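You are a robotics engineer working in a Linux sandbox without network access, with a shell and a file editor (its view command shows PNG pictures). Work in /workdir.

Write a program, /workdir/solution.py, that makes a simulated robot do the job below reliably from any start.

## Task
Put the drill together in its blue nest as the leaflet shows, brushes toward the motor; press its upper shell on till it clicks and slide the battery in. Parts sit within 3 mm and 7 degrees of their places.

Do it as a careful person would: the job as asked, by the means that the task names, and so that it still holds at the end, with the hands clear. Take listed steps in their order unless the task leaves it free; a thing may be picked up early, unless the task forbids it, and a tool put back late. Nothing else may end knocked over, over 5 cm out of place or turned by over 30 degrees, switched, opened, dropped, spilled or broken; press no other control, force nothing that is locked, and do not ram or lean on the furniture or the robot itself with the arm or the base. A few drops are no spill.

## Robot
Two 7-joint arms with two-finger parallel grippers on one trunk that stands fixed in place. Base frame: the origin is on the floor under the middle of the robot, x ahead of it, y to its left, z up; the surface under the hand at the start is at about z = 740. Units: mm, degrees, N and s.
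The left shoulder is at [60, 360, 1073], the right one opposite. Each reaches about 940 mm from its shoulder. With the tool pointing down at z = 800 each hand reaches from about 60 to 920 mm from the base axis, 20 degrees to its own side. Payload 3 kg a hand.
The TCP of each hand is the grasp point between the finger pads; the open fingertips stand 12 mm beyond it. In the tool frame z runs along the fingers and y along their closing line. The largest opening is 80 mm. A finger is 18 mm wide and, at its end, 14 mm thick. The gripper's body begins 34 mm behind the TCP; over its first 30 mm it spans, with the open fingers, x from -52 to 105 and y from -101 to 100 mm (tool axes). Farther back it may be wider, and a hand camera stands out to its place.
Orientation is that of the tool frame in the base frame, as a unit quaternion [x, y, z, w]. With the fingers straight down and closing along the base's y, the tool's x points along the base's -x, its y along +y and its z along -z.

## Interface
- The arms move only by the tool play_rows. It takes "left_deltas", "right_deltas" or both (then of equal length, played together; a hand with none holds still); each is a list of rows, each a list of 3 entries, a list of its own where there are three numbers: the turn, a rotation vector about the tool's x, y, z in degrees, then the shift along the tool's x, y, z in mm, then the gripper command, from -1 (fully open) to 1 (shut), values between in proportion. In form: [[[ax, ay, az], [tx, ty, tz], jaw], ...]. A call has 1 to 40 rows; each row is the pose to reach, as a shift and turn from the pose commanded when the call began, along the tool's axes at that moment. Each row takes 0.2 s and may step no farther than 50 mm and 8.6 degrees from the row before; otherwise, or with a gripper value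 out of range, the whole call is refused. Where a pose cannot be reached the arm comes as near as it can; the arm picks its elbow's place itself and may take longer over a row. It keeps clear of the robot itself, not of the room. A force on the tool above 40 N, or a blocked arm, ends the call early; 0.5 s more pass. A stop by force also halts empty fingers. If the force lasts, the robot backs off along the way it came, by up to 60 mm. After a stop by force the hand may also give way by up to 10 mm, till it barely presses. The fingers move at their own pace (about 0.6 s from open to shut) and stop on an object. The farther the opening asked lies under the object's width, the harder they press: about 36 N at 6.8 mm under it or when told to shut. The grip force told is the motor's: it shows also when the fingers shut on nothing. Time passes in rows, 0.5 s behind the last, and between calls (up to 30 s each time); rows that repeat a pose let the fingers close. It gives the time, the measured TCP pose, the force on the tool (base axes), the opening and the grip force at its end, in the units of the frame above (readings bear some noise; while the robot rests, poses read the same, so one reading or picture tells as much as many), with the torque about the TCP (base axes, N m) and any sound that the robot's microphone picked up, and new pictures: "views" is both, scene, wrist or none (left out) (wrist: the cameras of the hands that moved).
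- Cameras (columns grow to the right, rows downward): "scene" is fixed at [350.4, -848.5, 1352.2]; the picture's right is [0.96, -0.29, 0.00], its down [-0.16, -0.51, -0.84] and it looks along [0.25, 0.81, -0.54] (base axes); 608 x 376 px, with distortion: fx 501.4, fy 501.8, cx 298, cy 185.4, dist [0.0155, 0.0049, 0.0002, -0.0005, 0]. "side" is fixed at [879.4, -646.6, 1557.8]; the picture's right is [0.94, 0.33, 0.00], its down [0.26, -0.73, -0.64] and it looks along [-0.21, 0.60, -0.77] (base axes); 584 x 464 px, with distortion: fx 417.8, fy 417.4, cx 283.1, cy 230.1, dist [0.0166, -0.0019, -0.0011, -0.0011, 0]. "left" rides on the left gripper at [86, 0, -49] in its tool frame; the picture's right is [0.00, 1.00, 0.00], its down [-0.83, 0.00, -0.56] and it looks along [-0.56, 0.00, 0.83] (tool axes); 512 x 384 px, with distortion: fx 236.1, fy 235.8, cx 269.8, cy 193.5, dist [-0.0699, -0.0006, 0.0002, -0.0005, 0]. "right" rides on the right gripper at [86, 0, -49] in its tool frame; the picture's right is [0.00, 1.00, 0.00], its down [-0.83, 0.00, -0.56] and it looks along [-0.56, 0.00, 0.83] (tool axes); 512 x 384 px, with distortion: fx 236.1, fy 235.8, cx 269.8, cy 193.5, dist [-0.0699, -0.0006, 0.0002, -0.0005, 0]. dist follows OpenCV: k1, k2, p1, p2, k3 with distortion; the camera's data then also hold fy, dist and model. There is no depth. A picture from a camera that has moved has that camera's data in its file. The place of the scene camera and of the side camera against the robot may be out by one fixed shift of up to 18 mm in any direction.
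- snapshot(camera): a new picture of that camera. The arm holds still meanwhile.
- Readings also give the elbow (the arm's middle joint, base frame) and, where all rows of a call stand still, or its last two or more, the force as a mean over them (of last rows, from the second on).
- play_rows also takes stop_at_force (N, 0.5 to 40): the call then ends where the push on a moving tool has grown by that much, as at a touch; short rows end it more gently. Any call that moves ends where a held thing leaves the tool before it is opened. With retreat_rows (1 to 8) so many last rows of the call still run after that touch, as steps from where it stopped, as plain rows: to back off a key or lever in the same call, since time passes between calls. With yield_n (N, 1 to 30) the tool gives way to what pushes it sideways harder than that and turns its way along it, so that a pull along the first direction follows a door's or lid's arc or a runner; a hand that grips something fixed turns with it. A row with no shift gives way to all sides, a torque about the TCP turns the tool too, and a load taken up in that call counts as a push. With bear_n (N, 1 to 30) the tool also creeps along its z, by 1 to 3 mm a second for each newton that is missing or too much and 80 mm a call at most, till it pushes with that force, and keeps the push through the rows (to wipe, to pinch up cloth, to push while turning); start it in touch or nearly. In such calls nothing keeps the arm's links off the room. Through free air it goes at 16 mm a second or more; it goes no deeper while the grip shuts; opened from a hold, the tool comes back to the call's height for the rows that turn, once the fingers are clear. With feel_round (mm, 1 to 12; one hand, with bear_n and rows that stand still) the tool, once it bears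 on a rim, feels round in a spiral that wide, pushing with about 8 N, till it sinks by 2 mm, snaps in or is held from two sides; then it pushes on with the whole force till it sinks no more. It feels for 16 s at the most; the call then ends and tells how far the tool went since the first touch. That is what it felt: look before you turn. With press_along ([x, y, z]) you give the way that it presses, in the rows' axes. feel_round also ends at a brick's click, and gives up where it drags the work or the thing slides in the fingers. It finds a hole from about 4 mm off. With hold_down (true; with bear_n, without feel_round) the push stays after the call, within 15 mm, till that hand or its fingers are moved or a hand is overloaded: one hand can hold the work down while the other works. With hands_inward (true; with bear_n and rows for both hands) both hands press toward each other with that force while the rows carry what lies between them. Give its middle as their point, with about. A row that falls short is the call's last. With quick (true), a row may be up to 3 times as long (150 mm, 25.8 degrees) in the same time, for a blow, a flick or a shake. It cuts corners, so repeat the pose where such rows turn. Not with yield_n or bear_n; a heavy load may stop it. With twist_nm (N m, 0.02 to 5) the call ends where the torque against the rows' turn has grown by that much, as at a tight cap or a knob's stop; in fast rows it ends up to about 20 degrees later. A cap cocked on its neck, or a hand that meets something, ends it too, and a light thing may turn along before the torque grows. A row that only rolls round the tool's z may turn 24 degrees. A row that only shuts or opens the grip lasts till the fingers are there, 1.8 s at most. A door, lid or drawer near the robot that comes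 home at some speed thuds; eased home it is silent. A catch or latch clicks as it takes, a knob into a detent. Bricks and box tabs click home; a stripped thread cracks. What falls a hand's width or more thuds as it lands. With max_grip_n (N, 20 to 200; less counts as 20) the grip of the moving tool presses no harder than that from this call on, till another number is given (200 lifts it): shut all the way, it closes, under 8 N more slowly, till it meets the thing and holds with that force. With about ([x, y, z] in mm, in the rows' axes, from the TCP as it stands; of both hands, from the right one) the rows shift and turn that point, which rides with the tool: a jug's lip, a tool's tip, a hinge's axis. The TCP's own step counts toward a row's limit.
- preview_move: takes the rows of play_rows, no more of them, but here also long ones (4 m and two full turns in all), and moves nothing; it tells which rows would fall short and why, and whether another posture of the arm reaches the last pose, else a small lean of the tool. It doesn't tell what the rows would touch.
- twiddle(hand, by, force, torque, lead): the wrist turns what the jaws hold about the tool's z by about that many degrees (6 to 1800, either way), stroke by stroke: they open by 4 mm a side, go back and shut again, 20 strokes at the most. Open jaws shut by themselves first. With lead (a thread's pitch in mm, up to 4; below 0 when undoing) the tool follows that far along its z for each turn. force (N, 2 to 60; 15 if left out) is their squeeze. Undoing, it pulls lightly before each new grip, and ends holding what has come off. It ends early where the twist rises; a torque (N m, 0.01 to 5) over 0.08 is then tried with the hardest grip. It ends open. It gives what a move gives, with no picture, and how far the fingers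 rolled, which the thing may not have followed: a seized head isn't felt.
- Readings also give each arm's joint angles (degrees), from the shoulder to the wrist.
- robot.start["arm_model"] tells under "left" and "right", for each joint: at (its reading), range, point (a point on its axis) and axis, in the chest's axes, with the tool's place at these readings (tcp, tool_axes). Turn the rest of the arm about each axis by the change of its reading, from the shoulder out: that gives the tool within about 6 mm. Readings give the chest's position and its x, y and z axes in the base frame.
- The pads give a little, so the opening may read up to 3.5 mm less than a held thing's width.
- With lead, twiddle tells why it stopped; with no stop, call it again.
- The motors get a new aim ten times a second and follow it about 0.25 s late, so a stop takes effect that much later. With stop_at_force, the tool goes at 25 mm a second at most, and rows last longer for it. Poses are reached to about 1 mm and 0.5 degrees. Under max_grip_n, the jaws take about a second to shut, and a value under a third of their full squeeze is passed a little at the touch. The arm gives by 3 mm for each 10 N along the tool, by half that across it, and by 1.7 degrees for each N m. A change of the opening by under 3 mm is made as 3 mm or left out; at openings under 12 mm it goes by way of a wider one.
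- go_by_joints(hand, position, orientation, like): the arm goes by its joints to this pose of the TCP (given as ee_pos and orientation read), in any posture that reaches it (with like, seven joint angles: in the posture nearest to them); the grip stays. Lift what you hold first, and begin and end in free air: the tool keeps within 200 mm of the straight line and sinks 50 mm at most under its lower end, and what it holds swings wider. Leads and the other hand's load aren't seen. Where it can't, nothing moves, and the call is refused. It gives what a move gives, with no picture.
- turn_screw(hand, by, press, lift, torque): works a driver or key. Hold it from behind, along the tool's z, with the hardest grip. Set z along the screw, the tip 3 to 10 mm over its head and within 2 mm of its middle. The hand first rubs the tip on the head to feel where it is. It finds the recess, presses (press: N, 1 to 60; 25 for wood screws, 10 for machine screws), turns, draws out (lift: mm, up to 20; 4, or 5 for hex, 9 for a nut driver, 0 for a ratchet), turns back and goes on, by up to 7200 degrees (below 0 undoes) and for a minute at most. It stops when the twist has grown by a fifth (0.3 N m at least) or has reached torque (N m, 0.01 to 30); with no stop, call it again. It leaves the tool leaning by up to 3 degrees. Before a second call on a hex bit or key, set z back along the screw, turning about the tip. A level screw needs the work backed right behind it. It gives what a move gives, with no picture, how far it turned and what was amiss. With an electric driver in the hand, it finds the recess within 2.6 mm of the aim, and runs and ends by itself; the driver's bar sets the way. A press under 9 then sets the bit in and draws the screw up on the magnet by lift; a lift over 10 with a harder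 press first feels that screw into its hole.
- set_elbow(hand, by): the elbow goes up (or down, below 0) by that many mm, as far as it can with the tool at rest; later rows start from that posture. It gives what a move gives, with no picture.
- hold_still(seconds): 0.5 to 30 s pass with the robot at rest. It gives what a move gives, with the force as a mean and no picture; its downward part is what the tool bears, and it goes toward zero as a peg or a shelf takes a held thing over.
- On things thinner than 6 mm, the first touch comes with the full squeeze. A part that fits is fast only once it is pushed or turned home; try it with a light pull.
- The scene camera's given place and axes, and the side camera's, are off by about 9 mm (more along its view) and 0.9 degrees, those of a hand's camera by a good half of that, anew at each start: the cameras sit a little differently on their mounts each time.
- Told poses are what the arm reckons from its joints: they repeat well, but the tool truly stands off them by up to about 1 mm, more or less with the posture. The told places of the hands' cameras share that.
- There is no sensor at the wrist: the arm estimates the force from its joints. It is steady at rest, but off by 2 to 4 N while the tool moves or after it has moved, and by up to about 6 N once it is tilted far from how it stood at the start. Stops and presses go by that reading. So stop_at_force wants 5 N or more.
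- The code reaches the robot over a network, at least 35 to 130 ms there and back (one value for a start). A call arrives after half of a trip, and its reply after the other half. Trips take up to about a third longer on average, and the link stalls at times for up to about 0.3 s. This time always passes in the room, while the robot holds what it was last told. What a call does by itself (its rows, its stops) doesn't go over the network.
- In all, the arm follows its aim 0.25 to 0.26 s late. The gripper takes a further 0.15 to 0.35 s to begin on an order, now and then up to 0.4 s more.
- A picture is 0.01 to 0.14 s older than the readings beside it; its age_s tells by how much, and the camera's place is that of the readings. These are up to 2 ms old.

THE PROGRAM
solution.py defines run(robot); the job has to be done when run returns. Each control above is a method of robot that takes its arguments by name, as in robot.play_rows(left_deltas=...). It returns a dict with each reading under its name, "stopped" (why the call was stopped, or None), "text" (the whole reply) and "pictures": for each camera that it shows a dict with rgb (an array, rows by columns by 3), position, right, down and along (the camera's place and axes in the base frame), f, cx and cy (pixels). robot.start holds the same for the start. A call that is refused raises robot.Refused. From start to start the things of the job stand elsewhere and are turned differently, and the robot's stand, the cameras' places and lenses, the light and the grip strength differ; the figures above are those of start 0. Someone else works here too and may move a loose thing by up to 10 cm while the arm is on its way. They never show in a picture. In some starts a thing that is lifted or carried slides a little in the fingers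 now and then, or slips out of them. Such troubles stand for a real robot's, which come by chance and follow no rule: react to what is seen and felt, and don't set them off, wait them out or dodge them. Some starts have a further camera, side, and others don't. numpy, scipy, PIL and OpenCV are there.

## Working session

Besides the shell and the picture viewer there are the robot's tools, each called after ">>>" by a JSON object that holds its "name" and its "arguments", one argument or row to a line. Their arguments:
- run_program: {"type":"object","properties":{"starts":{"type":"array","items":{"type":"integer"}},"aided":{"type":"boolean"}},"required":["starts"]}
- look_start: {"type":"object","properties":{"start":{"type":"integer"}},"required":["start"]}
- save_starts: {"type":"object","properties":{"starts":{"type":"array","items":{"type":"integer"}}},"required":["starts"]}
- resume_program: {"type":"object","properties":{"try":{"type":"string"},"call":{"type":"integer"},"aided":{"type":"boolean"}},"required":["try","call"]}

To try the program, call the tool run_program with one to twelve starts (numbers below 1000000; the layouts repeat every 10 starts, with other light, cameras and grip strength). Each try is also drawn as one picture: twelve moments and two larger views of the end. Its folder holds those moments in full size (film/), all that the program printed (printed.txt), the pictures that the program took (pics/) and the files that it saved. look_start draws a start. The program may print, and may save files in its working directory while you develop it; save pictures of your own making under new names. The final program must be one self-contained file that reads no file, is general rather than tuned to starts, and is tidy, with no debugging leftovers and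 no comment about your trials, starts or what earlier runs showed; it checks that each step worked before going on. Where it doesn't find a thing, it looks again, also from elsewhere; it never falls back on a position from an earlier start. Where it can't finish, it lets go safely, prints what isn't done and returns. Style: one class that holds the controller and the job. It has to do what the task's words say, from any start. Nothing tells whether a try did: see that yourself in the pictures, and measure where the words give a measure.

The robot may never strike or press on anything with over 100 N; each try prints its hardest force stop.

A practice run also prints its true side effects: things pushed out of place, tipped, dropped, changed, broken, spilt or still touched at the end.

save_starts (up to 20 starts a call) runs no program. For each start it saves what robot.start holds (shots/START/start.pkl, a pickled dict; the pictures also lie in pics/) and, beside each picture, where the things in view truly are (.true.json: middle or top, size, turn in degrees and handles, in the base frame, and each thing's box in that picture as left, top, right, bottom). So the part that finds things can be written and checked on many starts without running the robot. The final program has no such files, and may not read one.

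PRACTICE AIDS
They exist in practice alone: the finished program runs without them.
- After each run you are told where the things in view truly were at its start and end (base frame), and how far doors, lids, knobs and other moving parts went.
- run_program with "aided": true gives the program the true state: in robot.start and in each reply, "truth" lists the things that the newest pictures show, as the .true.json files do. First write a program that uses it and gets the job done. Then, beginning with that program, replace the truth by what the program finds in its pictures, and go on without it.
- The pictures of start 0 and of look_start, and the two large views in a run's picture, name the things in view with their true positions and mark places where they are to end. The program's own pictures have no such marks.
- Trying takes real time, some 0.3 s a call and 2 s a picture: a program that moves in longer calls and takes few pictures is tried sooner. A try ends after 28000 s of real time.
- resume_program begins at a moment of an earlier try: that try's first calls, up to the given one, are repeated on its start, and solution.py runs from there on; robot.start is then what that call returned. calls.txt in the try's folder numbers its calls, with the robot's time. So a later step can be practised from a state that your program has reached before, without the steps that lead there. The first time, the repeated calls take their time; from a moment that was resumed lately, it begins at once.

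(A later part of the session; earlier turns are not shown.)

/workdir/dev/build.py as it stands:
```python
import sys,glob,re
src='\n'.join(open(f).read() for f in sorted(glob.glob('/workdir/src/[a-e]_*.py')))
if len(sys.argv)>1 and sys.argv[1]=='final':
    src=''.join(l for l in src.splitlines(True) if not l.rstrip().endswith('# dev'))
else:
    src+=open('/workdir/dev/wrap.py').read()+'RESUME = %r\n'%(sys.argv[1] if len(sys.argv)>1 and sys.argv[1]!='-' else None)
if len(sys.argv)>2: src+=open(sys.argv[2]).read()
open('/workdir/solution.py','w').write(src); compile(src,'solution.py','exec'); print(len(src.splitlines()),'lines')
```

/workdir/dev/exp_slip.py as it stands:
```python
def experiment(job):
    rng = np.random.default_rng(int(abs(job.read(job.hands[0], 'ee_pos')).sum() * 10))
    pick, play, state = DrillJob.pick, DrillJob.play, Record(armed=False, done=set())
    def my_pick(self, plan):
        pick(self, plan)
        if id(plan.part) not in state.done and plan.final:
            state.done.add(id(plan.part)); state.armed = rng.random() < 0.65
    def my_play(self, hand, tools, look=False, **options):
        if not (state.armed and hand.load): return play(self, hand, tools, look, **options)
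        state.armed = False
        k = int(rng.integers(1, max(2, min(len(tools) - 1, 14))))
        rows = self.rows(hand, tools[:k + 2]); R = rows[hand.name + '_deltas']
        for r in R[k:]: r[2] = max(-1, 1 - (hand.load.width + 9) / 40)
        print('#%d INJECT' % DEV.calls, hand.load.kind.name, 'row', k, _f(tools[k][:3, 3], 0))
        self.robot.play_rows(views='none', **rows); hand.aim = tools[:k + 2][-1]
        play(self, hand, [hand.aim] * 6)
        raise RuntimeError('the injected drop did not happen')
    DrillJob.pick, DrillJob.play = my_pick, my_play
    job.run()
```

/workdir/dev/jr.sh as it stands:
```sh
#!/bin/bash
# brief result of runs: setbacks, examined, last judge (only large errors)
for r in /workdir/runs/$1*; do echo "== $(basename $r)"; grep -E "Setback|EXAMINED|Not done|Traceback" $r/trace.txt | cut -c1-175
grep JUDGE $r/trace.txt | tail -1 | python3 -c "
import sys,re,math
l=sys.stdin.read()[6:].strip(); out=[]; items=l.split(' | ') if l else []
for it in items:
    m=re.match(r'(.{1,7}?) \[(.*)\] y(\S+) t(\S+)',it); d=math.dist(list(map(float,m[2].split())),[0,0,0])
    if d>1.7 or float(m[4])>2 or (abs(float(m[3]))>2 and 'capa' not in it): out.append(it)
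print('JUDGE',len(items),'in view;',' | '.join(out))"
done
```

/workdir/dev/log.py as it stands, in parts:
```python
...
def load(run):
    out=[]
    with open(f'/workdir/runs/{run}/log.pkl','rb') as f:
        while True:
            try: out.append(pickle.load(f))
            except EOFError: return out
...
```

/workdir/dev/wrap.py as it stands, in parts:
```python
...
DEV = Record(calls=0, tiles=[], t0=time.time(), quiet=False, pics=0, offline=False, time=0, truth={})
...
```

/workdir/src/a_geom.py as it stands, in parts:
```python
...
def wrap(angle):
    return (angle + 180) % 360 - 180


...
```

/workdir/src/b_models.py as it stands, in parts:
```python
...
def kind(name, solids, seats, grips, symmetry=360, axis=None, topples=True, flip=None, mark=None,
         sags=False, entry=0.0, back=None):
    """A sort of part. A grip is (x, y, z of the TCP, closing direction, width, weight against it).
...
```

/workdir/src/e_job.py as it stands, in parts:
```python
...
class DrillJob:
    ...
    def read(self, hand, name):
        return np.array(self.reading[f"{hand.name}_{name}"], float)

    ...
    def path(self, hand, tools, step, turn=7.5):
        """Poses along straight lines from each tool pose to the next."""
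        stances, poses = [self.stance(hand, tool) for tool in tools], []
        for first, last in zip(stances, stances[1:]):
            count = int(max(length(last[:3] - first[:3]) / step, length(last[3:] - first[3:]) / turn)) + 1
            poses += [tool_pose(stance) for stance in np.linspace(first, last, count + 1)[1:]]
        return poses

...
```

>>> {"name": "run_program", "arguments": {
  "starts": [49,51,52,53,55],
  "aided": true
}}

```text
start 49: the program crashed; ended at 102 s after 43 calls; force stops 0; side effects: none; picture: runs/034_start49/film.png
truly, at the start (base frame, mm): gear unit with chuck middle [774.0, 172.0, 760.0], turned 85.0 degrees; drill motor middle [792.0, -4.0, 758.0], turned -92.0 degrees; brass brush holder middle [504.0, 129.0, 752.0], turned 70.0 degrees; brass brush holder middle [662.0, 237.0, 752.0], turned 33.0 degrees; dust filter middle [475.0, 175.0, 753.0], turned -52.0 degrees; red speed slide middle [759.0, 58.0, 751.0], turned -72.0 degrees; white work light middle [575.0, 171.0, 751.0], turned 147.0 degrees; yellow reversing lever middle [478.0, 254.0, 751.0], turned 107.0 degrees; belt clip middle [677.0, 143.0, 751.0], turned -143.0 degrees; trigger switch middle [419.0, 38.0, 756.0], turned -50.0 degrees; blue capacitor middle [660.0, -249.0, 755.0], turned -67.0 degrees; green control board middle [720.0, -247.0, 756.0], turned 160.0 degrees; grey terminal block middle [751.0, -23.0, 755.0], turned -80.0 degrees; drill battery middle [502.0, -312.0, 764.0], turned -35.0 degrees; upper drill shell middle [694.0, -393.0, 752.0], turned 104.0 degrees; lower drill shell middle [637.0, -84.0, 758.0], turned -90.0 degrees
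truly, at the end (base frame, mm): gear unit with chuck middle [774.0, 172.0, 760.0], turned 85.0 degrees; drill motor middle [792.0, -4.0, 758.0], turned -92.0 degrees; brass brush holder middle [504.0, 129.0, 752.0], turned 70.0 degrees; brass brush holder middle [662.0, 237.0, 752.0], turned 33.0 degrees; dust filter middle [475.0, 175.0, 753.0], turned -52.0 degrees; red speed slide middle [759.0, 58.0, 751.0], turned -72.0 degrees; white work light middle [575.0, 171.0, 751.0], turned 147.0 degrees; yellow reversing lever middle [478.0, 254.0, 751.0], turned 107.0 degrees; belt clip middle [677.0, 143.0, 751.0], turned -143.0 degrees; trigger switch middle [419.0, 38.0, 756.0], turned -50.0 degrees; blue capacitor middle [660.0, -249.0, 755.0], turned -67.0 degrees; green control board middle [720.0, -247.0, 756.0], turned 160.0 degrees; grey terminal block middle [751.0, -23.0, 755.0], turned -80.0 degrees; drill battery middle [502.0, -312.0, 764.0], turned -35.0 degrees; upper drill shell middle [694.0, -393.0, 752.0], turned 104.0 degrees; lower drill shell middle [637.0, -84.0, 758.0], turned -90.0 degrees
Traceback (most recent call last):
  File "solution.py", line 1918, in run
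    try: experiment(job) if 'experiment' in globals() else job.run()
         ~~~~~~~~~~^^^^^
  File "solution.py", line 1954, in experiment
    job.run()
    ~~~~~~~^^
  File "solution.py", line 1821, in run
    self.assemble()
    ~~~~~~~~~~~~~^^
  File "solution.py", line 1807, in assemble
    if not part.tries: trace("checkpoint", self)  # dev
                       ~~~~~^^^^^^^^^^^^^^^^^^^^
  File "solution.py", line 1885, in trace
    pickle.dump((DEV.calls, job.__dict__), open('state_%03d.pkl' % DEV.calls, 'wb')); job.robot = robot
    ~~~~~~~~~~~^^^^^^^^^^^^^^^^^^^^^^^^^^^^^^^^^^^^^^^^^^^^^^^^^^^^^^^^^^^^^^^^^^^^^
_pickle.PicklingError: Can't pickle <function dark_square at 0x7f2edf9171a0>: import of module '<run_path>' failed

start 51: the program crashed; ended at 101 s after 43 calls; force stops 0; side effects: none; picture: runs/034_start51/film.png
truly, at the start (base frame, mm): gear unit with chuck middle [812.0, 172.0, 760.0], turned 37.0 degrees; drill motor middle [854.0, -47.0, 758.0], turned -84.0 degrees; brass brush holder middle [658.0, 97.0, 752.0], turned 88.0 degrees; brass brush holder middle [714.0, 54.0, 752.0], turned 149.0 degrees; dust filter middle [419.0, 7.0, 753.0], turned 9.0 degrees; red speed slide middle [522.0, 23.0, 751.0], turned -19.0 degrees; white work light middle [833.0, -127.0, 751.0], turned 156.0 degrees; yellow reversing lever middle [423.0, -46.0, 751.0], turned 20.0 degrees; belt clip middle [458.0, -222.0, 751.0], turned -54.0 degrees; trigger switch middle [615.0, 120.0, 756.0], turned -88.0 degrees; blue capacitor middle [724.0, 109.0, 755.0], turned 88.0 degrees; green control board middle [833.0, 86.0, 756.0], turned 57.0 degrees; grey terminal block middle [767.0, 78.0, 755.0], turned 39.0 degrees; drill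 battery middle [558.0, -303.0, 764.0], turned 57.0 degrees; upper drill shell middle [762.0, -393.0, 752.0], turned 96.0 degrees; lower drill shell middle [687.0, -134.0, 758.0], turned -90.0 degrees
truly, at the end (base frame, mm): gear unit with chuck middle [812.0, 172.0, 760.0], turned 37.0 degrees; drill motor middle [854.0, -47.0, 758.0], turned -84.0 degrees; brass brush holder middle [658.0, 97.0, 752.0], turned 88.0 degrees; brass brush holder middle [714.0, 54.0, 752.0], turned 149.0 degrees; dust filter middle [419.0, 7.0, 753.0], turned 9.0 degrees; red speed slide middle [522.0, 23.0, 751.0], turned -19.0 degrees; white work light middle [833.0, -127.0, 751.0], turned 156.0 degrees; yellow reversing lever middle [423.0, -46.0, 751.0], turned 20.0 degrees; belt clip middle [458.0, -222.0, 751.0], turned -54.0 degrees; trigger switch middle [615.0, 120.0, 756.0], turned -88.0 degrees; blue capacitor middle [724.0, 109.0, 755.0], turned 88.0 degrees; green control board middle [833.0, 86.0, 756.0], turned 57.0 degrees; grey terminal block middle [767.0, 78.0, 755.0], turned 39.0 degrees; drill battery middle [558.0, -303.0, 764.0], turned 57.0 degrees; upper drill shell middle [762.0, -393.0, 752.0], turned 96.0 degrees; lower drill shell middle [687.0, -134.0, 758.0], turned -90.0 degrees
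Traceback (most recent call last):
  File "solution.py", line 1918, in run
    try: experiment(job) if 'experiment' in globals() else job.run()
         ~~~~~~~~~~^^^^^
  File "solution.py", line 1954, in experiment
    job.run()
    ~~~~~~~^^
  File "solution.py", line 1821, in run
    self.assemble()
    ~~~~~~~~~~~~~^^
  File "solution.py", line 1807, in assemble
    if not part.tries: trace("checkpoint", self)  # dev
                       ~~~~~^^^^^^^^^^^^^^^^^^^^
  File "solution.py", line 1885, in trace
    pickle.dump((DEV.calls, job.__dict__), open('state_%03d.pkl' % DEV.calls, 'wb')); job.robot = robot
    ~~~~~~~~~~~^^^^^^^^^^^^^^^^^^^^^^^^^^^^^^^^^^^^^^^^^^^^^^^^^^^^^^^^^^^^^^^^^^^^^
_pickle.PicklingError: Can't pickle <function dark_square at 0x7f6575d171a0>: import of module '<run_path>' failed

start 52: the program crashed; ended at 100 s after 43 calls; force stops 0; side effects: none; picture: runs/034_start52/film.png
truly, at the start (base frame, mm): gear unit with chuck middle [565.0, 191.0, 760.0], turned 149.0 degrees; drill motor middle [480.0, -23.0, 758.0], turned 17.0 degrees; brass brush holder middle [638.0, 280.0, 752.0], turned -54.0 degrees; brass brush holder middle [718.0, 105.0, 752.0], turned 50.0 degrees; dust filter middle [777.0, 169.0, 753.0], turned 45.0 degrees; red speed slide middle [806.0, -93.0, 751.0], turned -48.0 degrees; white work light middle [780.0, -1.0, 751.0], turned -107.0 degrees; yellow reversing lever middle [680.0, 212.0, 751.0], turned -156.0 degrees; belt clip middle [556.0, 100.0, 751.0], turned -138.0 degrees; trigger switch middle [446.0, 122.0, 756.0], turned 61.0 degrees; blue capacitor middle [765.0, 219.0, 755.0], turned 126.0 degrees; green control board middle [491.0, -86.0, 756.0], turned 148.0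 degrees; grey terminal block middle [705.0, -197.0, 755.0], turned 171.0 degrees; drill battery middle [474.0, -305.0, 764.0], turned 10.0 degrees; upper drill shell middle [683.0, -328.0, 752.0], turned 8.0 degrees; lower drill shell middle [637.0, -84.0, 758.0], turned -90.0 degrees
truly, at the end (base frame, mm): gear unit with chuck middle [565.0, 191.0, 760.0], turned 149.0 degrees; drill motor middle [480.0, -23.0, 758.0], turned 17.0 degrees; brass brush holder middle [638.0, 280.0, 752.0], turned -54.0 degrees; brass brush holder middle [718.0, 105.0, 752.0], turned 50.0 degrees; dust filter middle [777.0, 169.0, 753.0], turned 45.0 degrees; red speed slide middle [806.0, -93.0, 751.0], turned -48.0 degrees; white work light middle [780.0, -1.0, 751.0], turned -107.0 degrees; yellow reversing lever middle [680.0, 212.0, 751.0], turned -156.0 degrees; belt clip middle [556.0, 100.0, 751.0], turned -138.0 degrees; trigger switch middle [446.0, 122.0, 756.0], turned 61.0 degrees; blue capacitor middle [765.0, 219.0, 755.0], turned 126.0 degrees; green control board middle [491.0, -86.0, 756.0], turned 148.0 degrees; grey terminal block middle [705.0, -197.0, 755.0], turned 171.0 degrees; drill battery middle [474.0, -305.0, 764.0], turned 10.0 degrees; upper drill shell middle [683.0, -328.0, 752.0], turned 8.0 degrees; lower drill shell middle [637.0, -84.0, 758.0], turned -90.0 degrees
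Traceback (most recent call last):
  File "solution.py", line 1918, in run
    try: experiment(job) if 'experiment' in globals() else job.run()
         ~~~~~~~~~~^^^^^
  File "solution.py", line 1954, in experiment
    job.run()
    ~~~~~~~^^
  File "solution.py", line 1821, in run
    self.assemble()
    ~~~~~~~~~~~~~^^
  File "solution.py", line 1807, in assemble
    if not part.tries: trace("checkpoint", self)  # dev
                       ~~~~~^^^^^^^^^^^^^^^^^^^^
  File "solution.py", line 1885, in trace
    pickle.dump((DEV.calls, job.__dict__), open('state_%03d.pkl' % DEV.calls, 'wb')); job.robot = robot
    ~~~~~~~~~~~^^^^^^^^^^^^^^^^^^^^^^^^^^^^^^^^^^^^^^^^^^^^^^^^^^^^^^^^^^^^^^^^^^^^^
_pickle.PicklingError: Can't pickle <function dark_square at 0x7ff0713eb1a0>: import of module '<run_path>' failed

start 53: the program crashed; ended at 101 s after 44 calls; force stops 0; side effects: none; picture: runs/034_start53/film.png
truly, at the start (base frame, mm): gear unit with chuck middle [793.0, 241.0, 760.0], turned -132.0 degrees; drill motor middle [785.0, -133.0, 758.0], turned 15.0 degrees; brass brush holder middle [480.0, 196.0, 752.0], turned 159.0 degrees; brass brush holder middle [652.0, 131.0, 752.0], turned 172.0 degrees; dust filter middle [438.0, 167.0, 753.0], turned -87.0 degrees; red speed slide middle [545.0, 139.0, 751.0], turned 122.0 degrees; white work light middle [771.0, 48.0, 751.0], turned 94.0 degrees; yellow reversing lever middle [695.0, 78.0, 751.0], turned 140.0 degrees; belt clip middle [545.0, 213.0, 751.0], turned 51.0 degrees; trigger switch middle [480.0, -241.0, 756.0], turned 100.0 degrees; blue capacitor middle [589.0, 151.0, 755.0], turned 108.0 degrees; green control board middle [582.0, -313.0, 756.0], turned -62.0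 degrees; grey terminal block middle [804.0, 56.0, 755.0], turned 131.0 degrees; drill battery middle [480.0, 37.0, 764.0], turned -100.0 degrees; upper drill shell middle [739.0, -328.0, 752.0], turned -8.0 degrees; lower drill shell middle [637.0, -84.0, 758.0], turned -90.0 degrees
truly, at the end (base frame, mm): gear unit with chuck middle [793.0, 241.0, 760.0], turned -132.0 degrees; drill motor middle [785.0, -133.0, 758.0], turned 15.0 degrees; brass brush holder middle [480.0, 196.0, 752.0], turned 159.0 degrees; brass brush holder middle [652.0, 131.0, 752.0], turned 172.0 degrees; dust filter middle [438.0, 167.0, 753.0], turned -87.0 degrees; red speed slide middle [545.0, 139.0, 751.0], turned 122.0 degrees; white work light middle [771.0, 48.0, 751.0], turned 94.0 degrees; yellow reversing lever middle [695.0, 78.0, 751.0], turned 140.0 degrees; belt clip middle [545.0, 213.0, 751.0], turned 51.0 degrees; trigger switch middle [480.0, -241.0, 756.0], turned 100.0 degrees; blue capacitor middle [589.0, 151.0, 755.0], turned 108.0 degrees; green control board middle [582.0, -313.0, 756.0], turned -62.0 degrees; grey terminal block middle [804.0, 56.0, 755.0], turned 131.0 degrees; drill battery middle [480.0, 37.0, 764.0], turned -100.0 degrees; upper drill shell middle [739.0, -328.0, 752.0], turned -8.0 degrees; lower drill shell middle [637.0, -84.0, 758.0], turned -90.0 degrees
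Traceback (most recent call last):
  File "solution.py", line 1918, in run
    try: experiment(job) if 'experiment' in globals() else job.run()
         ~~~~~~~~~~^^^^^
  File "solution.py", line 1954, in experiment
    job.run()
    ~~~~~~~^^
  File "solution.py", line 1821, in run
    self.assemble()
    ~~~~~~~~~~~~~^^
  File "solution.py", line 1807, in assemble
    if not part.tries: trace("checkpoint", self)  # dev
                       ~~~~~^^^^^^^^^^^^^^^^^^^^
  File "solution.py", line 1885, in trace
    pickle.dump((DEV.calls, job.__dict__), open('state_%03d.pkl' % DEV.calls, 'wb')); job.robot = robot
    ~~~~~~~~~~~^^^^^^^^^^^^^^^^^^^^^^^^^^^^^^^^^^^^^^^^^^^^^^^^^^^^^^^^^^^^^^^^^^^^^
_pickle.PicklingError: Can't pickle <function dark_square at 0x7fcb093f31a0>: import of module '<run_path>' failed

start 55: the program crashed; ended at 100 s after 43 calls; force stops 0; side effects: none; picture: runs/034_start55/film.png
truly, at the start (base frame, mm): gear unit with chuck middle [720.0, 275.0, 760.0], turned -168.0 degrees; drill motor middle [760.0, 34.0, 758.0], turned -89.0 degrees; brass brush holder middle [707.0, 179.0, 752.0], turned -102.0 degrees; brass brush holder middle [701.0, 98.0, 752.0], turned -178.0 degrees; dust filter middle [571.0, 213.0, 753.0], turned -161.0 degrees; red speed slide middle [544.0, -202.0, 751.0], turned 93.0 degrees; white work light middle [898.0, 253.0, 751.0], turned 55.0 degrees; yellow reversing lever middle [399.0, 13.0, 751.0], turned 134.0 degrees; belt clip middle [655.0, 147.0, 751.0], turned 70.0 degrees; trigger switch middle [577.0, 84.0, 756.0], turned 96.0 degrees; blue capacitor middle [801.0, -69.0, 755.0], turned 169.0 degrees; green control board middle [784.0, 144.0, 756.0], turned -60.0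 degrees; grey terminal block middle [757.0, -164.0, 755.0], turned -157.0 degrees; drill battery middle [390.0, -173.0, 764.0], turned 147.0 degrees; upper drill shell middle [633.0, -373.0, 752.0], turned 0.0 degrees; lower drill shell middle [637.0, -84.0, 758.0], turned -90.0 degrees
truly, at the end (base frame, mm): gear unit with chuck middle [720.0, 275.0, 760.0], turned -168.0 degrees; drill motor middle [760.0, 34.0, 758.0], turned -89.0 degrees; brass brush holder middle [707.0, 179.0, 752.0], turned -102.0 degrees; brass brush holder middle [701.0, 98.0, 752.0], turned -178.0 degrees; dust filter middle [571.0, 213.0, 753.0], turned -161.0 degrees; red speed slide middle [544.0, -202.0, 751.0], turned 93.0 degrees; white work light middle [898.0, 253.0, 751.0], turned 55.0 degrees; yellow reversing lever middle [399.0, 13.0, 751.0], turned 134.0 degrees; belt clip middle [655.0, 147.0, 751.0], turned 70.0 degrees; trigger switch middle [577.0, 84.0, 756.0], turned 96.0 degrees; blue capacitor middle [801.0, -69.0, 755.0], turned 169.0 degrees; green control board middle [784.0, 144.0, 756.0], turned -60.0 degrees; grey terminal block middle [757.0, -164.0, 755.0], turned -157.0 degrees; drill battery middle [390.0, -173.0, 764.0], turned 147.0 degrees; upper drill shell middle [633.0, -373.0, 752.0], turned 0.0 degrees; lower drill shell middle [637.0, -84.0, 758.0], turned -90.0 degrees
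Traceback (most recent call last):
  File "solution.py", line 1918, in run
    try: experiment(job) if 'experiment' in globals() else job.run()
         ~~~~~~~~~~^^^^^
  File "solution.py", line 1954, in experiment
    job.run()
    ~~~~~~~^^
  File "solution.py", line 1821, in run
    self.assemble()
    ~~~~~~~~~~~~~^^
  File "solution.py", line 1807, in assemble
    if not part.tries: trace("checkpoint", self)  # dev
                       ~~~~~^^^^^^^^^^^^^^^^^^^^
  File "solution.py", line 1885, in trace
    pickle.dump((DEV.calls, job.__dict__), open('state_%03d.pkl' % DEV.calls, 'wb')); job.robot = robot
    ~~~~~~~~~~~^^^^^^^^^^^^^^^^^^^^^^^^^^^^^^^^^^^^^^^^^^^^^^^^^^^^^^^^^^^^^^^^^^^^^
_pickle.PicklingError: Can't pickle <function dark_square at 0x7f76f91f31a0>: import of module '<run_path>' failed
```

```bash
cd /workdir; python3 - <<'E'
s=open('dev/wrap.py').read()
s=s.replace("""        pickle.dump((DEV.calls, job.__dict__), open('state_%03d.pkl' % DEV.calls, 'wb')); job.robot = robot
""","""        marks = [it.kind.mark for it in job.parts]
        for it in job.parts: it.kind.mark = None
        pickle.dump((DEV.calls, job.__dict__), open('state_%03d.pkl' % DEV.calls, 'wb')); job.robot = robot
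        for it, m in zip(job.parts, marks): it.kind.mark = m
""")
open('dev/wrap.py','w').write(s)
E
python3 dev/build.py - dev/exp_slip.py; rm -rf runs/034_*/log.pkl
```

```text
1957 lines
```

>>> {"name": "run_program", "arguments": {
  "starts": [49,51,52,53,55],
  "aided": true
}}

```text
start 49: the program ran to its end; ended at 1871 s after 640 calls; force stops 0; side effects: none; picture: runs/035_start49/film.png
truly, at the start (base frame, mm): gear unit with chuck middle [774.0, 172.0, 760.0], turned 85.0 degrees; drill motor middle [792.0, -4.0, 758.0], turned -92.0 degrees; brass brush holder middle [504.0, 129.0, 752.0], turned 70.0 degrees; brass brush holder middle [662.0, 237.0, 752.0], turned 33.0 degrees; dust filter middle [475.0, 175.0, 753.0], turned -52.0 degrees; red speed slide middle [759.0, 58.0, 751.0], turned -72.0 degrees; white work light middle [575.0, 171.0, 751.0], turned 147.0 degrees; yellow reversing lever middle [478.0, 254.0, 751.0], turned 107.0 degrees; belt clip middle [677.0, 143.0, 751.0], turned -143.0 degrees; trigger switch middle [419.0, 38.0, 756.0], turned -50.0 degrees; blue capacitor middle [660.0, -249.0, 755.0], turned -67.0 degrees; green control board middle [720.0, -247.0, 756.0], turned 160.0 degrees; grey terminal block middle [751.0, -23.0, 755.0], turned -80.0 degrees; drill battery middle [502.0, -312.0, 764.0], turned -35.0 degrees; upper drill shell middle [694.0, -393.0, 752.0], turned 104.0 degrees; lower drill shell middle [637.0, -84.0, 758.0], turned -90.0 degrees
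truly, at the end (base frame, mm): gear unit with chuck middle [699.0, -7.0, 770.0], turned -89.0 degrees; drill motor middle [700.0, -104.0, 770.0], turned -90.0 degrees; brass brush holder middle [685.0, -124.0, 770.0], turned -89.0 degrees; brass brush holder middle [714.0, -124.0, 770.0], turned 90.0 degrees; dust filter middle [700.0, -146.0, 770.0], turned -90.0 degrees; red speed slide middle [728.0, -43.0, 770.0], turned -90.0 degrees; white work light middle [672.0, -32.0, 770.0], turned 90.0 degrees; yellow reversing lever middle [658.0, -67.0, 769.0], turned 10.0 degrees; belt clip middle [580.0, -134.0, 770.0], turned -170.0 degrees; trigger switch middle [640.0, -85.0, 770.0], turned -80.0 degrees; blue capacitor middle [619.0, -101.0, 769.0], turned -151.0 degrees; green control board middle [604.0, -104.0, 770.0], turned 100.0 degrees; grey terminal block middle [592.0, -106.0, 769.0], turned 100.0 degrees; drill battery middle [550.0, -114.0, 770.0], turned -80.0 degrees; upper drill shell middle [638.0, -83.0, 782.0], turned -90.0 degrees
Setback: the reversing lever slipped out of the fingers.
Setback: the speed slide slipped out of the fingers.
Setback: the motor is not where it was.
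Setback: the motor slipped out of the fingers.
Setback: the terminal block slipped out of the fingers.
Setback: the upper shell slipped out of the fingers.
Setback: the battery slipped out of the fingers.
The drill is together.
cpu 603 real 1702 robot 1871 calls 640

start 51: the program ran to its end; ended at 1647 s after 575 calls; force stops 0; side effects: none; picture: runs/035_start51/film.png
truly, at the start (base frame, mm): gear unit with chuck middle [812.0, 172.0, 760.0], turned 37.0 degrees; drill motor middle [854.0, -47.0, 758.0], turned -84.0 degrees; brass brush holder middle [658.0, 97.0, 752.0], turned 88.0 degrees; brass brush holder middle [714.0, 54.0, 752.0], turned 149.0 degrees; dust filter middle [419.0, 7.0, 753.0], turned 9.0 degrees; red speed slide middle [522.0, 23.0, 751.0], turned -19.0 degrees; white work light middle [833.0, -127.0, 751.0], turned 156.0 degrees; yellow reversing lever middle [423.0, -46.0, 751.0], turned 20.0 degrees; belt clip middle [458.0, -222.0, 751.0], turned -54.0 degrees; trigger switch middle [615.0, 120.0, 756.0], turned -88.0 degrees; blue capacitor middle [724.0, 109.0, 755.0], turned 88.0 degrees; green control board middle [833.0, 86.0, 756.0], turned 57.0 degrees; grey terminal block middle [767.0, 78.0, 755.0], turned 39.0 degrees; drill battery middle [558.0, -303.0, 764.0], turned 57.0 degrees; upper drill shell middle [762.0, -393.0, 752.0], turned 96.0 degrees; lower drill shell middle [687.0, -134.0, 758.0], turned -90.0 degrees
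truly, at the end (base frame, mm): gear unit with chuck middle [750.0, -57.0, 770.0], turned -90.0 degrees; drill motor middle [750.0, -155.0, 770.0], turned -90.0 degrees; brass brush holder middle [735.0, -175.0, 770.0], turned -90.0 degrees; brass brush holder middle [764.0, -174.0, 770.0], turned 89.0 degrees; dust filter middle [750.0, -196.0, 770.0], turned -90.0 degrees; red speed slide middle [777.0, -92.0, 770.0], turned -90.0 degrees; white work light middle [722.0, -83.0, 770.0], turned 90.0 degrees; yellow reversing lever middle [708.0, -117.0, 769.0], turned 10.0 degrees; belt clip middle [630.0, -185.0, 770.0], turned -170.0 degrees; trigger switch middle [690.0, -136.0, 770.0], turned -80.0 degrees; blue capacitor middle [669.0, -151.0, 769.0], turned 18.0 degrees; green control board middle [654.0, -155.0, 770.0], turned -80.0 degrees; grey terminal block middle [642.0, -157.0, 769.0], turned -80.0 degrees; drill battery middle [599.0, -164.0, 770.0], turned -80.0 degrees; upper drill shell middle [688.0, -133.0, 782.0], turned -90.0 degrees
Setback: the speed slide slipped out of the fingers.
Setback: the speed slide is not where it was.
Setback: the belt clip slipped out of the fingers.
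Setback: the gear unit is not where it was.
Setback: the trigger switch slipped out of the fingers.
Setback: the upper shell slipped out of the fingers.
Setback: the battery slipped out of the fingers.
The drill is together.
cpu 542 real 1567 robot 1647 calls 575

start 52: the program ran to its end; ended at 2226 s after 712 calls; force stops 0; side effects: none; picture: runs/035_start52/film.png
truly, at the start (base frame, mm): gear unit with chuck middle [565.0, 191.0, 760.0], turned 149.0 degrees; drill motor middle [480.0, -23.0, 758.0], turned 17.0 degrees; brass brush holder middle [638.0, 280.0, 752.0], turned -54.0 degrees; brass brush holder middle [718.0, 105.0, 752.0], turned 50.0 degrees; dust filter middle [777.0, 169.0, 753.0], turned 45.0 degrees; red speed slide middle [806.0, -93.0, 751.0], turned -48.0 degrees; white work light middle [780.0, -1.0, 751.0], turned -107.0 degrees; yellow reversing lever middle [680.0, 212.0, 751.0], turned -156.0 degrees; belt clip middle [556.0, 100.0, 751.0], turned -138.0 degrees; trigger switch middle [446.0, 122.0, 756.0], turned 61.0 degrees; blue capacitor middle [765.0, 219.0, 755.0], turned 126.0 degrees; green control board middle [491.0, -86.0, 756.0], turned 148.0 degrees; grey terminal block middle [705.0, -197.0, 755.0], turned 171.0 degrees; drill battery middle [474.0, -305.0, 764.0], turned 10.0 degrees; upper drill shell middle [683.0, -328.0, 752.0], turned 8.0 degrees; lower drill shell middle [637.0, -84.0, 758.0], turned -90.0 degrees
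truly, at the end (base frame, mm): gear unit with chuck middle [700.0, -8.0, 770.0], turned -89.0 degrees; drill motor middle [700.0, -105.0, 770.0], turned -90.0 degrees; brass brush holder middle [714.0, -125.0, 770.0], turned 90.0 degrees; brass brush holder middle [686.0, -124.0, 770.0], turned -91.0 degrees; dust filter middle [700.0, -146.0, 770.0], turned 90.0 degrees; red speed slide middle [727.0, -43.0, 770.0], turned -90.0 degrees; white work light middle [673.0, -32.0, 770.0], turned 90.0 degrees; yellow reversing lever middle [659.0, -67.0, 769.0], turned 10.0 degrees; belt clip middle [580.0, -134.0, 770.0], turned -170.0 degrees; trigger switch middle [641.0, -86.0, 770.0], turned -80.0 degrees; blue capacitor middle [619.0, -101.0, 769.0], turned -54.0 degrees; green control board middle [604.0, -104.0, 770.0], turned 100.0 degrees; grey terminal block middle [592.0, -106.0, 769.0], turned -80.0 degrees; drill battery middle [549.0, -114.0, 770.0], turned -80.0 degrees; upper drill shell middle [638.0, -83.0, 782.0], turned -90.0 degrees
Setback: the control board slipped out of the fingers.
Setback: the capacitor slipped out of the fingers.
Setback: the trigger switch slipped out of the fingers.
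Setback: the upper shell slipped out of the fingers.
Setback: the right arm stopped short: stopped in row 1 (right hand): the held thing left the tool; the commanded pose is now the measured one.
Setback: the upper shell slipped out of the fingers.
Setback: the battery slipped out of the fingers.
The drill is together.
cpu 729 real 1930 robot 2226 calls 712

start 53: the program ran to its end; ended at 2074 s after 685 calls; force stops 0; side effects: none; picture: runs/035_start53/film.png
truly, at the start (base frame, mm): gear unit with chuck middle [793.0, 241.0, 760.0], turned -132.0 degrees; drill motor middle [785.0, -133.0, 758.0], turned 15.0 degrees; brass brush holder middle [480.0, 196.0, 752.0], turned 159.0 degrees; brass brush holder middle [652.0, 131.0, 752.0], turned 172.0 degrees; dust filter middle [438.0, 167.0, 753.0], turned -87.0 degrees; red speed slide middle [545.0, 139.0, 751.0], turned 122.0 degrees; white work light middle [771.0, 48.0, 751.0], turned 94.0 degrees; yellow reversing lever middle [695.0, 78.0, 751.0], turned 140.0 degrees; belt clip middle [545.0, 213.0, 751.0], turned 51.0 degrees; trigger switch middle [480.0, -241.0, 756.0], turned 100.0 degrees; blue capacitor middle [589.0, 151.0, 755.0], turned 108.0 degrees; green control board middle [582.0, -313.0, 756.0], turned -62.0 degrees; grey terminal block middle [804.0, 56.0, 755.0], turned 131.0 degrees; drill battery middle [480.0, 37.0, 764.0], turned -100.0 degrees; upper drill shell middle [739.0, -328.0, 752.0], turned -8.0 degrees; lower drill shell middle [637.0, -84.0, 758.0], turned -90.0 degrees
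truly, at the end (base frame, mm): gear unit with chuck middle [699.0, -8.0, 770.0], turned -90.0 degrees; drill motor middle [699.0, -106.0, 770.0], turned -90.0 degrees; brass brush holder middle [685.0, -126.0, 770.0], turned -90.0 degrees; brass brush holder middle [714.0, -126.0, 770.0], turned 90.0 degrees; dust filter middle [700.0, -147.0, 770.0], turned -90.0 degrees; red speed slide middle [727.0, -43.0, 770.0], turned -90.0 degrees; white work light middle [672.0, -34.0, 770.0], turned 90.0 degrees; yellow reversing lever middle [658.0, -68.0, 769.0], turned 10.0 degrees; belt clip middle [580.0, -135.0, 770.0], turned -170.0 degrees; trigger switch middle [640.0, -87.0, 770.0], turned -80.0 degrees; blue capacitor middle [618.0, -102.0, 769.0], turned -114.0 degrees; green control board middle [604.0, -105.0, 770.0], turned -80.0 degrees; grey terminal block middle [592.0, -107.0, 769.0], turned 100.0 degrees; drill battery middle [549.0, -114.0, 770.0], turned -80.0 degrees; upper drill shell middle [637.0, -84.0, 782.0], turned -90.0 degrees
Setback: the motor slipped out of the fingers.
Setback: the motor is not where it was.
Setback: the gear unit slipped out of the fingers.
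Setback: the terminal block slipped out of the fingers.
Setback: the capacitor slipped out of the fingers.
Setback: the trigger switch slipped out of the fingers.
Setback: the battery slipped out of the fingers.
The drill is together.
cpu 690 real 1851 robot 2074 calls 685

start 55: the program ran to its end; ended at 2225 s after 626 calls; force stops 0; side effects: none; picture: runs/035_start55/film.png
truly, at the start (base frame, mm): gear unit with chuck middle [720.0, 275.0, 760.0], turned -168.0 degrees; drill motor middle [760.0, 34.0, 758.0], turned -89.0 degrees; brass brush holder middle [707.0, 179.0, 752.0], turned -102.0 degrees; brass brush holder middle [701.0, 98.0, 752.0], turned -178.0 degrees; dust filter middle [571.0, 213.0, 753.0], turned -161.0 degrees; red speed slide middle [544.0, -202.0, 751.0], turned 93.0 degrees; white work light middle [898.0, 253.0, 751.0], turned 55.0 degrees; yellow reversing lever middle [399.0, 13.0, 751.0], turned 134.0 degrees; belt clip middle [655.0, 147.0, 751.0], turned 70.0 degrees; trigger switch middle [577.0, 84.0, 756.0], turned 96.0 degrees; blue capacitor middle [801.0, -69.0, 755.0], turned 169.0 degrees; green control board middle [784.0, 144.0, 756.0], turned -60.0 degrees; grey terminal block middle [757.0, -164.0, 755.0], turned -157.0 degrees; drill battery middle [390.0, -173.0, 764.0], turned 147.0 degrees; upper drill shell middle [633.0, -373.0, 752.0], turned 0.0 degrees; lower drill shell middle [637.0, -84.0, 758.0], turned -90.0 degrees
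truly, at the end (base frame, mm): gear unit with chuck middle [699.0, -8.0, 770.0], turned -90.0 degrees; drill motor middle [700.0, -106.0, 770.0], turned -90.0 degrees; brass brush holder middle [686.0, -126.0, 770.0], turned -90.0 degrees; brass brush holder middle [714.0, -125.0, 770.0], turned 90.0 degrees; dust filter middle [700.0, -147.0, 770.0], turned 90.0 degrees; red speed slide middle [727.0, -43.0, 770.0], turned -90.0 degrees; white work light middle [672.0, -34.0, 770.0], turned 90.0 degrees; yellow reversing lever middle [658.0, -68.0, 769.0], turned 10.0 degrees; belt clip middle [580.0, -136.0, 770.0], turned -170.0 degrees; trigger switch middle [577.0, 84.0, 756.0], turned 96.0 degrees; blue capacitor middle [645.0, -99.0, 765.0], turned 111.0 degrees; green control board middle [604.0, -106.0, 770.0], turned 100.0 degrees; grey terminal block middle [592.0, -108.0, 769.0], turned -80.0 degrees; drill battery middle [390.0, -173.0, 764.0], turned 147.0 degrees; upper drill shell middle [633.0, -373.0, 752.0], turned 0.0 degrees
Setback: the capacitor is not where it was.
Setback: the fingers did not close on the capacitor.
Setback: the fingers did not close on the capacitor.
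Setback: the fingers did not close on the capacitor.
Setback: the fingers did not close on the capacitor.
Setback: the fingers did not close on the capacitor.
Setback: the capacitor is not where it was.
Not done: the capacitor is not in its place; the trigger switch is not in its place; the upper shell is not in its place; the battery is not in its place.
cpu 1110 real 2261 robot 2225 calls 626
```

```bash
cd /workdir; grep -c INJECT runs/035*/trace.txt; grep -E "PLAN|Setback|EXAMINED|INJECT" runs/035_start55/trace.txt | sed -n '/INJECT capa/,$p' | cut -c1-170 | head -24; for s in 49 51 52 53; do dev/jr.sh 035_start$s | tail -1; done; grep -n -B12 -A6 "the held thing left" runs/035_start52/trace.txt | grep -A18 -B3 "INJECT upper" | cut -c1-220 | head -40
```

```text
runs/035_start49/trace.txt:7
runs/035_start51/trace.txt:9
runs/035_start52/trace.txt:11
runs/035_start53/trace.txt:11
runs/035_start55/trace.txt:8
#451 INJECT capacitor row 10 [680 -91 835]
Setback: the capacitor slipped out of the fingers.
#457 EXAMINED capacitor [646 -92 756] up [1.00 0.01 0.00] yaw 99 score 0.18 truth [([642.0, -92.0, 765.0], -26.0, 109)] cpu 473
#469 EXAMINED capacitor [641 -92 766] up [0.95 -0.00 -0.32] yaw -169 score 0.69 truth [([642.0, -92.0, 765.0], -26.0, 109)] cpu 496
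#470 PLAN capacitor right cost 11 at [641 -91 784 12 -24 -0] w 7 20  to [465 4 763 14 -5 -8] cpu 512 t 1359
Setback: the capacitor is not where it was.
#476 EXAMINED capacitor [641 -92 766] up [0.95 -0.01 -0.32] yaw -170 score 0.69 truth [([642.0, -92.0, 765.0], -26.0, 109)] cpu 529
#479 PLAN capacitor left cost 11 at [641 -92 784 12 -24 -0] w 7 20  to [465 4 763 13 -5 -8] cpu 544 t 1449
Setback: the capacitor is not where it was.
#487 EXAMINED capacitor [641 -92 766] up [0.95 0.01 -0.32] yaw -167 score 0.70 truth [([642.0, -92.0, 765.0], -26.0, 109)] cpu 561
#490 PLAN capacitor left cost 11 at [641 -92 784 -169 24 -0] w 7 20  to [465 4 763 -167 5 8] cpu 578 t 1512
Setback: the fingers did not close on the capacitor.
#501 EXAMINED capacitor [643 -100 766] up [0.93 -0.00 -0.36] yaw -170 score 0.72 truth [([643.0, -100.0, 765.0], 87.0, 109)] cpu 597
#504 PLAN capacitor right cost 16 at [643 -100 785 29 -23 -8] w 6 22  to [466 4 764 11 -3 -8] cpu 652 t 1588
Setback: the fingers did not close on the capacitor.
#514 EXAMINED capacitor [645 -102 766] up [0.96 0.00 -0.27] yaw -161 score 0.75 truth [([645.0, -102.0, 765.0], 94.0, 110)] cpu 672
#517 PLAN capacitor left cost 17 at [645 -102 783 -143 23 8] w 9 25  to [464 4 763 -160 8 8] cpu 729 t 1656
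Setback: the fingers did not close on the capacitor.
#528 EXAMINED capacitor [648 -105 767] up [0.90 0.00 -0.43] yaw -175 score 0.81 truth [([648.0, -105.0, 766.0], 92.0, 113)] cpu 745
#531 PLAN capacitor right cost 11 at [643 -105 786 5 -12 0] w 6 19  to [463 3 765 5 13 -8] cpu 758 t 1728
Setback: the fingers did not close on the capacitor.
#540 EXAMINED capacitor [644 -102 766] up [0.96 -0.00 -0.28] yaw -175 score 0.76 truth [([645.0, -102.0, 765.0], 84.0, 110)] cpu 775
#543 PLAN capacitor left cost 17 at [644 -102 784 25 -23 -8] w 9 25  to [465 3 763 8 -8 -8] cpu 810 t 1793
Setback: the capacitor is not where it was.
JUDGE 15 in view; motor [-0.2 0.1 0.0] y0 t22 | reversi [0.0 -0.5 -0.9] y0 t6
JUDGE 15 in view; reversi [0.1 -0.4 -0.9] y-0 t6 | belt cl [1.4 -0.9 0.1] y-0 t3
JUDGE 15 in view; reversi [0.0 0.5 -0.9] y0 t5
JUDGE 15 in view; motor [0.6 0.2 0.0] y0 t90 | reversi [-0.1 0.5 -0.9] y0 t6 | belt cl [0.9 0.6 0.1] y0 t3
```

```bash
cd /workdir; for r in runs/029* runs/030* runs/031* runs/032* runs/035*; do echo -n "$(basename $r): "; grep -E "TILT yellow|righted|PLAN upper|PLAN battery" $r/trace.txt | awk '{ if ($2=="TILT") printf "%s ", $6; else if ($2=="PLAN") printf "<%s> ", $3; else printf "R " }' | tail -c 110; echo; done
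```

```text
029_start30: 2 3 <upper> 4 <battery> R 5 6 R 
029_start31: 1 0 5 6 5 6 <upper> <battery> R 3 R 2 
029_start32: 1 0 1 0 3 4 <upper> 5 <battery> R 2 R 6 
029_start33: 1 0 6 7 <upper> <battery> R 2 R 4 
030_start34: 1 0 1 5 6 8 7 <upper> <battery> R 3 R 5 
030_start35: 1 0 6 7 8 7 <upper> <battery> R 3 R 5 
030_start36: 1 3 4 5 <upper> <battery> R 3 R 4 
030_start37: 1 2 3 <upper> 4 <battery> R R 5 
030_start38: 1 2 4 <upper> 5 <battery> R 3 R 6 
030_start39: 1 0 1 2 4 5 6 7 6 7 <upper> <battery> R 5 R 
031_start40: 1 4 5 <upper> <battery> 6 R 4 R 5 
031_start41: 1 2 3 <upper> <battery> 4 5 R 4 R 6 
031_start42: 6 7 6 7 <upper> <battery> R 3 R 4 
031_start43: 1 6 5 6 7 <upper> 5 <battery> <battery> 6 R 4 R 5 
031_start44: 1 0 1 2 3 4 <upper> 5 <battery> R 6 R 5 
031_start45: 1 5 6 7 <upper> <battery> R 3 R 6 
032_start46: 1 2 1 2 1 0 1 0 1 0 2 3 6 0 
032_start47: 5 6 <upper> <upper> <battery> <battery> <battery> 7 R 2 R 3 
032_start48: 1 0 1 0 1 0 1 2 3 
032_start49: <battery> <battery> <battery> <battery> <battery> <battery> <battery> <battery> <battery> 
032_start50: 1 0 4 5 6 <upper> <upper> 7 <battery> <battery> R 2 R 5 
032_start51: <battery> <battery> <battery> <battery> <battery> <battery> <battery> <battery> <battery> <battery> 
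035_start49: 1 4 5 <upper> <upper> <battery> <battery> 6 R 4 R 6 
035_start51: 3 4 6 <upper> <upper> 7 <battery> <battery> R 4 R 6 
035_start52: 1 0 1 0 3 4 5 <upper> <upper> <upper> <battery> <battery> R 6 3 R 5 
035_start53: 1 3 6 7 8 7 <upper> <battery> <battery> R 3 R 6 
035_start55: 1 2 7 6 7 8 7 8 7 
```

```bash
cd /workdir; tail -42 runs/035_start51/trace.txt | cut -c1-200 | grep -v JUDGE
```

```text
#547   . r [585.3 -167.0 779.2] miss [4.6 0.6 0.8 -0.1 0.6 -0.2] F [-11.6 -3.5 -0.9] gap 50.0 28.9 {'stop_at_force': 20} 
#547 note slid [-0.21 3.77 -0.93 -0.57 0.05 0.19]
#548   . r [585.3 -167.1 779.7] miss [0.0 0.5 0.3 -0.1 0.3 -0.3] F [-2.2 -1.4 -2.1] gap 50.0 28.7  
#549   . r [585.3 -167.2 779.7] miss [0.0 0.4 0.3 -0.3 0.3 0.3] F [-2.7 -0.7 1.9] gap 62.9 0.0  
#550   . r [585.2 -167.5 808.0] miss [0.2 0.1 -0.0 -0.2 0.2 0.3] F [-2.5 -1.4 0.9] gap 62.9 0.1  
#551   . r [644.5 -157.4 839.7] miss [0.0 -0.2 0.3 -0.3 0.3 0.3] F [-0.3 -1.2 0.9] gap 62.9 0.0  
#551   fit seated battery support 0.60 delta [-0.30 3.06 -0.99 -0.06 -0.37 -0.26]
#552   . r [644.3 -157.4 839.6] miss [0.2 -0.2 0.4 -0.2 0.2 0.3] F [-0.4 -1.3 0.9] gap 62.9 0.1  
#553   . r [596.1 -194.8 839.5] miss [0.3 0.2 0.5 0.2 0.0 0.1] F [0.1 -0.7 -0.4] gap 79.9 0.0  
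#554   . r [595.8 -134.6 839.5] miss [-0.5 0.2 0.5 -0.2 -0.1 -0.0] F [-3.4 -1.8 2.1] gap 79.9 0.1  
#555   . r [625.7 -164.5 839.4] miss [-0.1 -0.7 0.6 0.0 0.0 0.0] F [-1.3 -0.6 1.5] gap 79.9 0.0  
#555   fit shell support 0.00 delta [-1.00 2.96 -1.16 0.00 0.00 0.34]
#555   fit seated battery support 0.71 delta [-0.51 0.23 -0.33 -0.15 -0.28 -0.51]
#557   . r [559.6 -200.6 1020.3] miss [0.4 -0.6 -0.3 -0.2 -0.1 0.1] F [-2.5 -1.1 1.2] gap 0.0 23.1  
#558 note parked right [3.20 10.30 -0.50 74.40 0.30 95.20 2.50] None
#559   . r [622.4 -212.2 807.5] miss [0.5 -0.6 0.5 0.3 0.1 0.4] F [-1.8 -0.5 2.8] gap 0.0 22.4  
#559   fit shell support 0.00 delta [-0.81 0.21 -0.13 0.00 0.00 0.01]
#560   . r [622.8 -211.4 807.8] miss [0.6 -0.8 0.5 0.3 0.1 0.4] F [-1.2 0.2 2.5] gap 0.0 22.1  
#561   . r [622.7 -211.4 807.7] miss [1.0 -1.3 0.6 0.3 0.1 0.4] F [-1.2 0.3 2.5] gap 0.0 22.5  
#562   . r [623.1 -210.9 807.8] miss [0.8 -1.3 0.6 0.3 0.3 0.4] F [-0.8 0.6 2.4] gap 0.0 22.4  
#563   . r [623.1 -211.1 788.3] miss [0.9 -1.5 0.2 0.3 0.1 0.4] F [-1.0 -0.5 1.1] gap 0.0 22.3 {'stop_at_force': 7} 
#564 TILT belt clip 4 t 1623.4
#564   . r [621.9 -203.9 788.8] miss [0.7 -2.7 -0.3 0.3 0.1 0.5] F [-1.9 -3.0 3.0] gap 0.0 22.3 {'stop_at_force': 6} 
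#564 note righted [2.54 18.85 29.29 -179.67 0.77 -0.23]
#565 TILT belt clip 3 t 1625.8
#565   . r [623.5 -211.5 788.0] miss [0.5 -1.9 0.5 0.3 0.1 0.4] F [-1.6 -1.3 1.6] gap 0.0 22.8  
#566   . r [623.2 -211.5 813.3] miss [0.8 -1.9 0.2 0.3 0.1 0.4] F [-1.2 -1.7 0.2] gap 0.0 22.8  
#567   . r [706.7 -92.0 806.2] miss [0.3 -2.1 1.7 0.3 0.3 0.4] F [-0.1 -1.6 2.5] gap 0.0 22.5  
#567   fit shell support 0.00 delta [0.43 -0.62 0.51 0.00 0.00 -0.15]
#568   . r [706.2 -90.7 808.7] miss [0.4 -2.0 0.7 0.3 0.1 0.4] F [-0.9 -0.9 2.2] gap 0.0 22.8  
#569   . r [706.6 -91.0 788.3] miss [0.1 -2.4 0.8 0.3 0.1 0.4] F [-1.1 -1.4 0.8] gap 0.0 22.3 {'stop_at_force': 7} 
#570 TILT yellow reversing lever 4 t 1637.6
#570   . r [707.8 -97.4 789.1] miss [0.1 -0.4 -0.0 0.2 0.1 0.4] F [-0.1 0.7 1.5] gap 0.0 22.6 {'stop_at_force': 6} 
#570 note righted [2.78 22.70 29.72 -0.61 -179.86 0.34]
#571 TILT yellow reversing lever 6 t 1640.0
#571   . r [706.6 -90.7 787.9] miss [0.0 -2.1 1.2 0.3 0.1 0.4] F [-1.4 -0.6 1.3] gap 0.0 22.8  
#572   . r [706.2 -90.7 813.0] miss [0.4 -2.0 1.1 0.3 0.1 0.4] F [-2.3 -2.0 3.2] gap 0.0 22.1  
#574   . r [559.7 -200.6 1019.6] miss [0.3 -0.6 0.4 0.1 -0.2 0.2] F [-1.0 -1.5 2.0] gap 0.0 23.3  
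#575 note parked right [5.50 10.20 -3.10 74.50 0.50 95.20 2.70] None
The drill is together.
```

```bash
cd /workdir; ls runs/035_start51/state_5* runs/031_start41/state_[34]* runs/031_start45/state_[34]*; grep -n "JUDGE" runs/031_start41/trace.txt | cut -c1-20; python3 - <<'E'
import sys; sys.path.insert(0,'dev'); import log
L=log.load('035_start51'); print([t for t in L[-5][3]['truth'] if 'lever' in t['name']])
E
```

```text
runs/031_start41/state_312.pkl
runs/031_start41/state_337.pkl
runs/031_start41/state_367.pkl
runs/031_start41/state_388.pkl
runs/031_start41/state_402.pkl
runs/031_start45/state_309.pkl
runs/031_start45/state_337.pkl
runs/031_start45/state_366.pkl
runs/031_start45/state_384.pkl
runs/035_start51/state_510.pkl
runs/035_start51/state_556.pkl
runs/035_start51/state_573.pkl
521:JUDGE gear un [0
578:JUDGE gear un [0
614:JUDGE gear un [-
637:JUDGE gear un [-
[{'name': 'yellow reversing lever', 'centre': [708.0, -118.0, 770.0], 'size': [15.0, 16.0, 21.0], 'yaw': 10.0, 'tilt': 4, 'foot_top_z': [759.0, 781.0]}]
```

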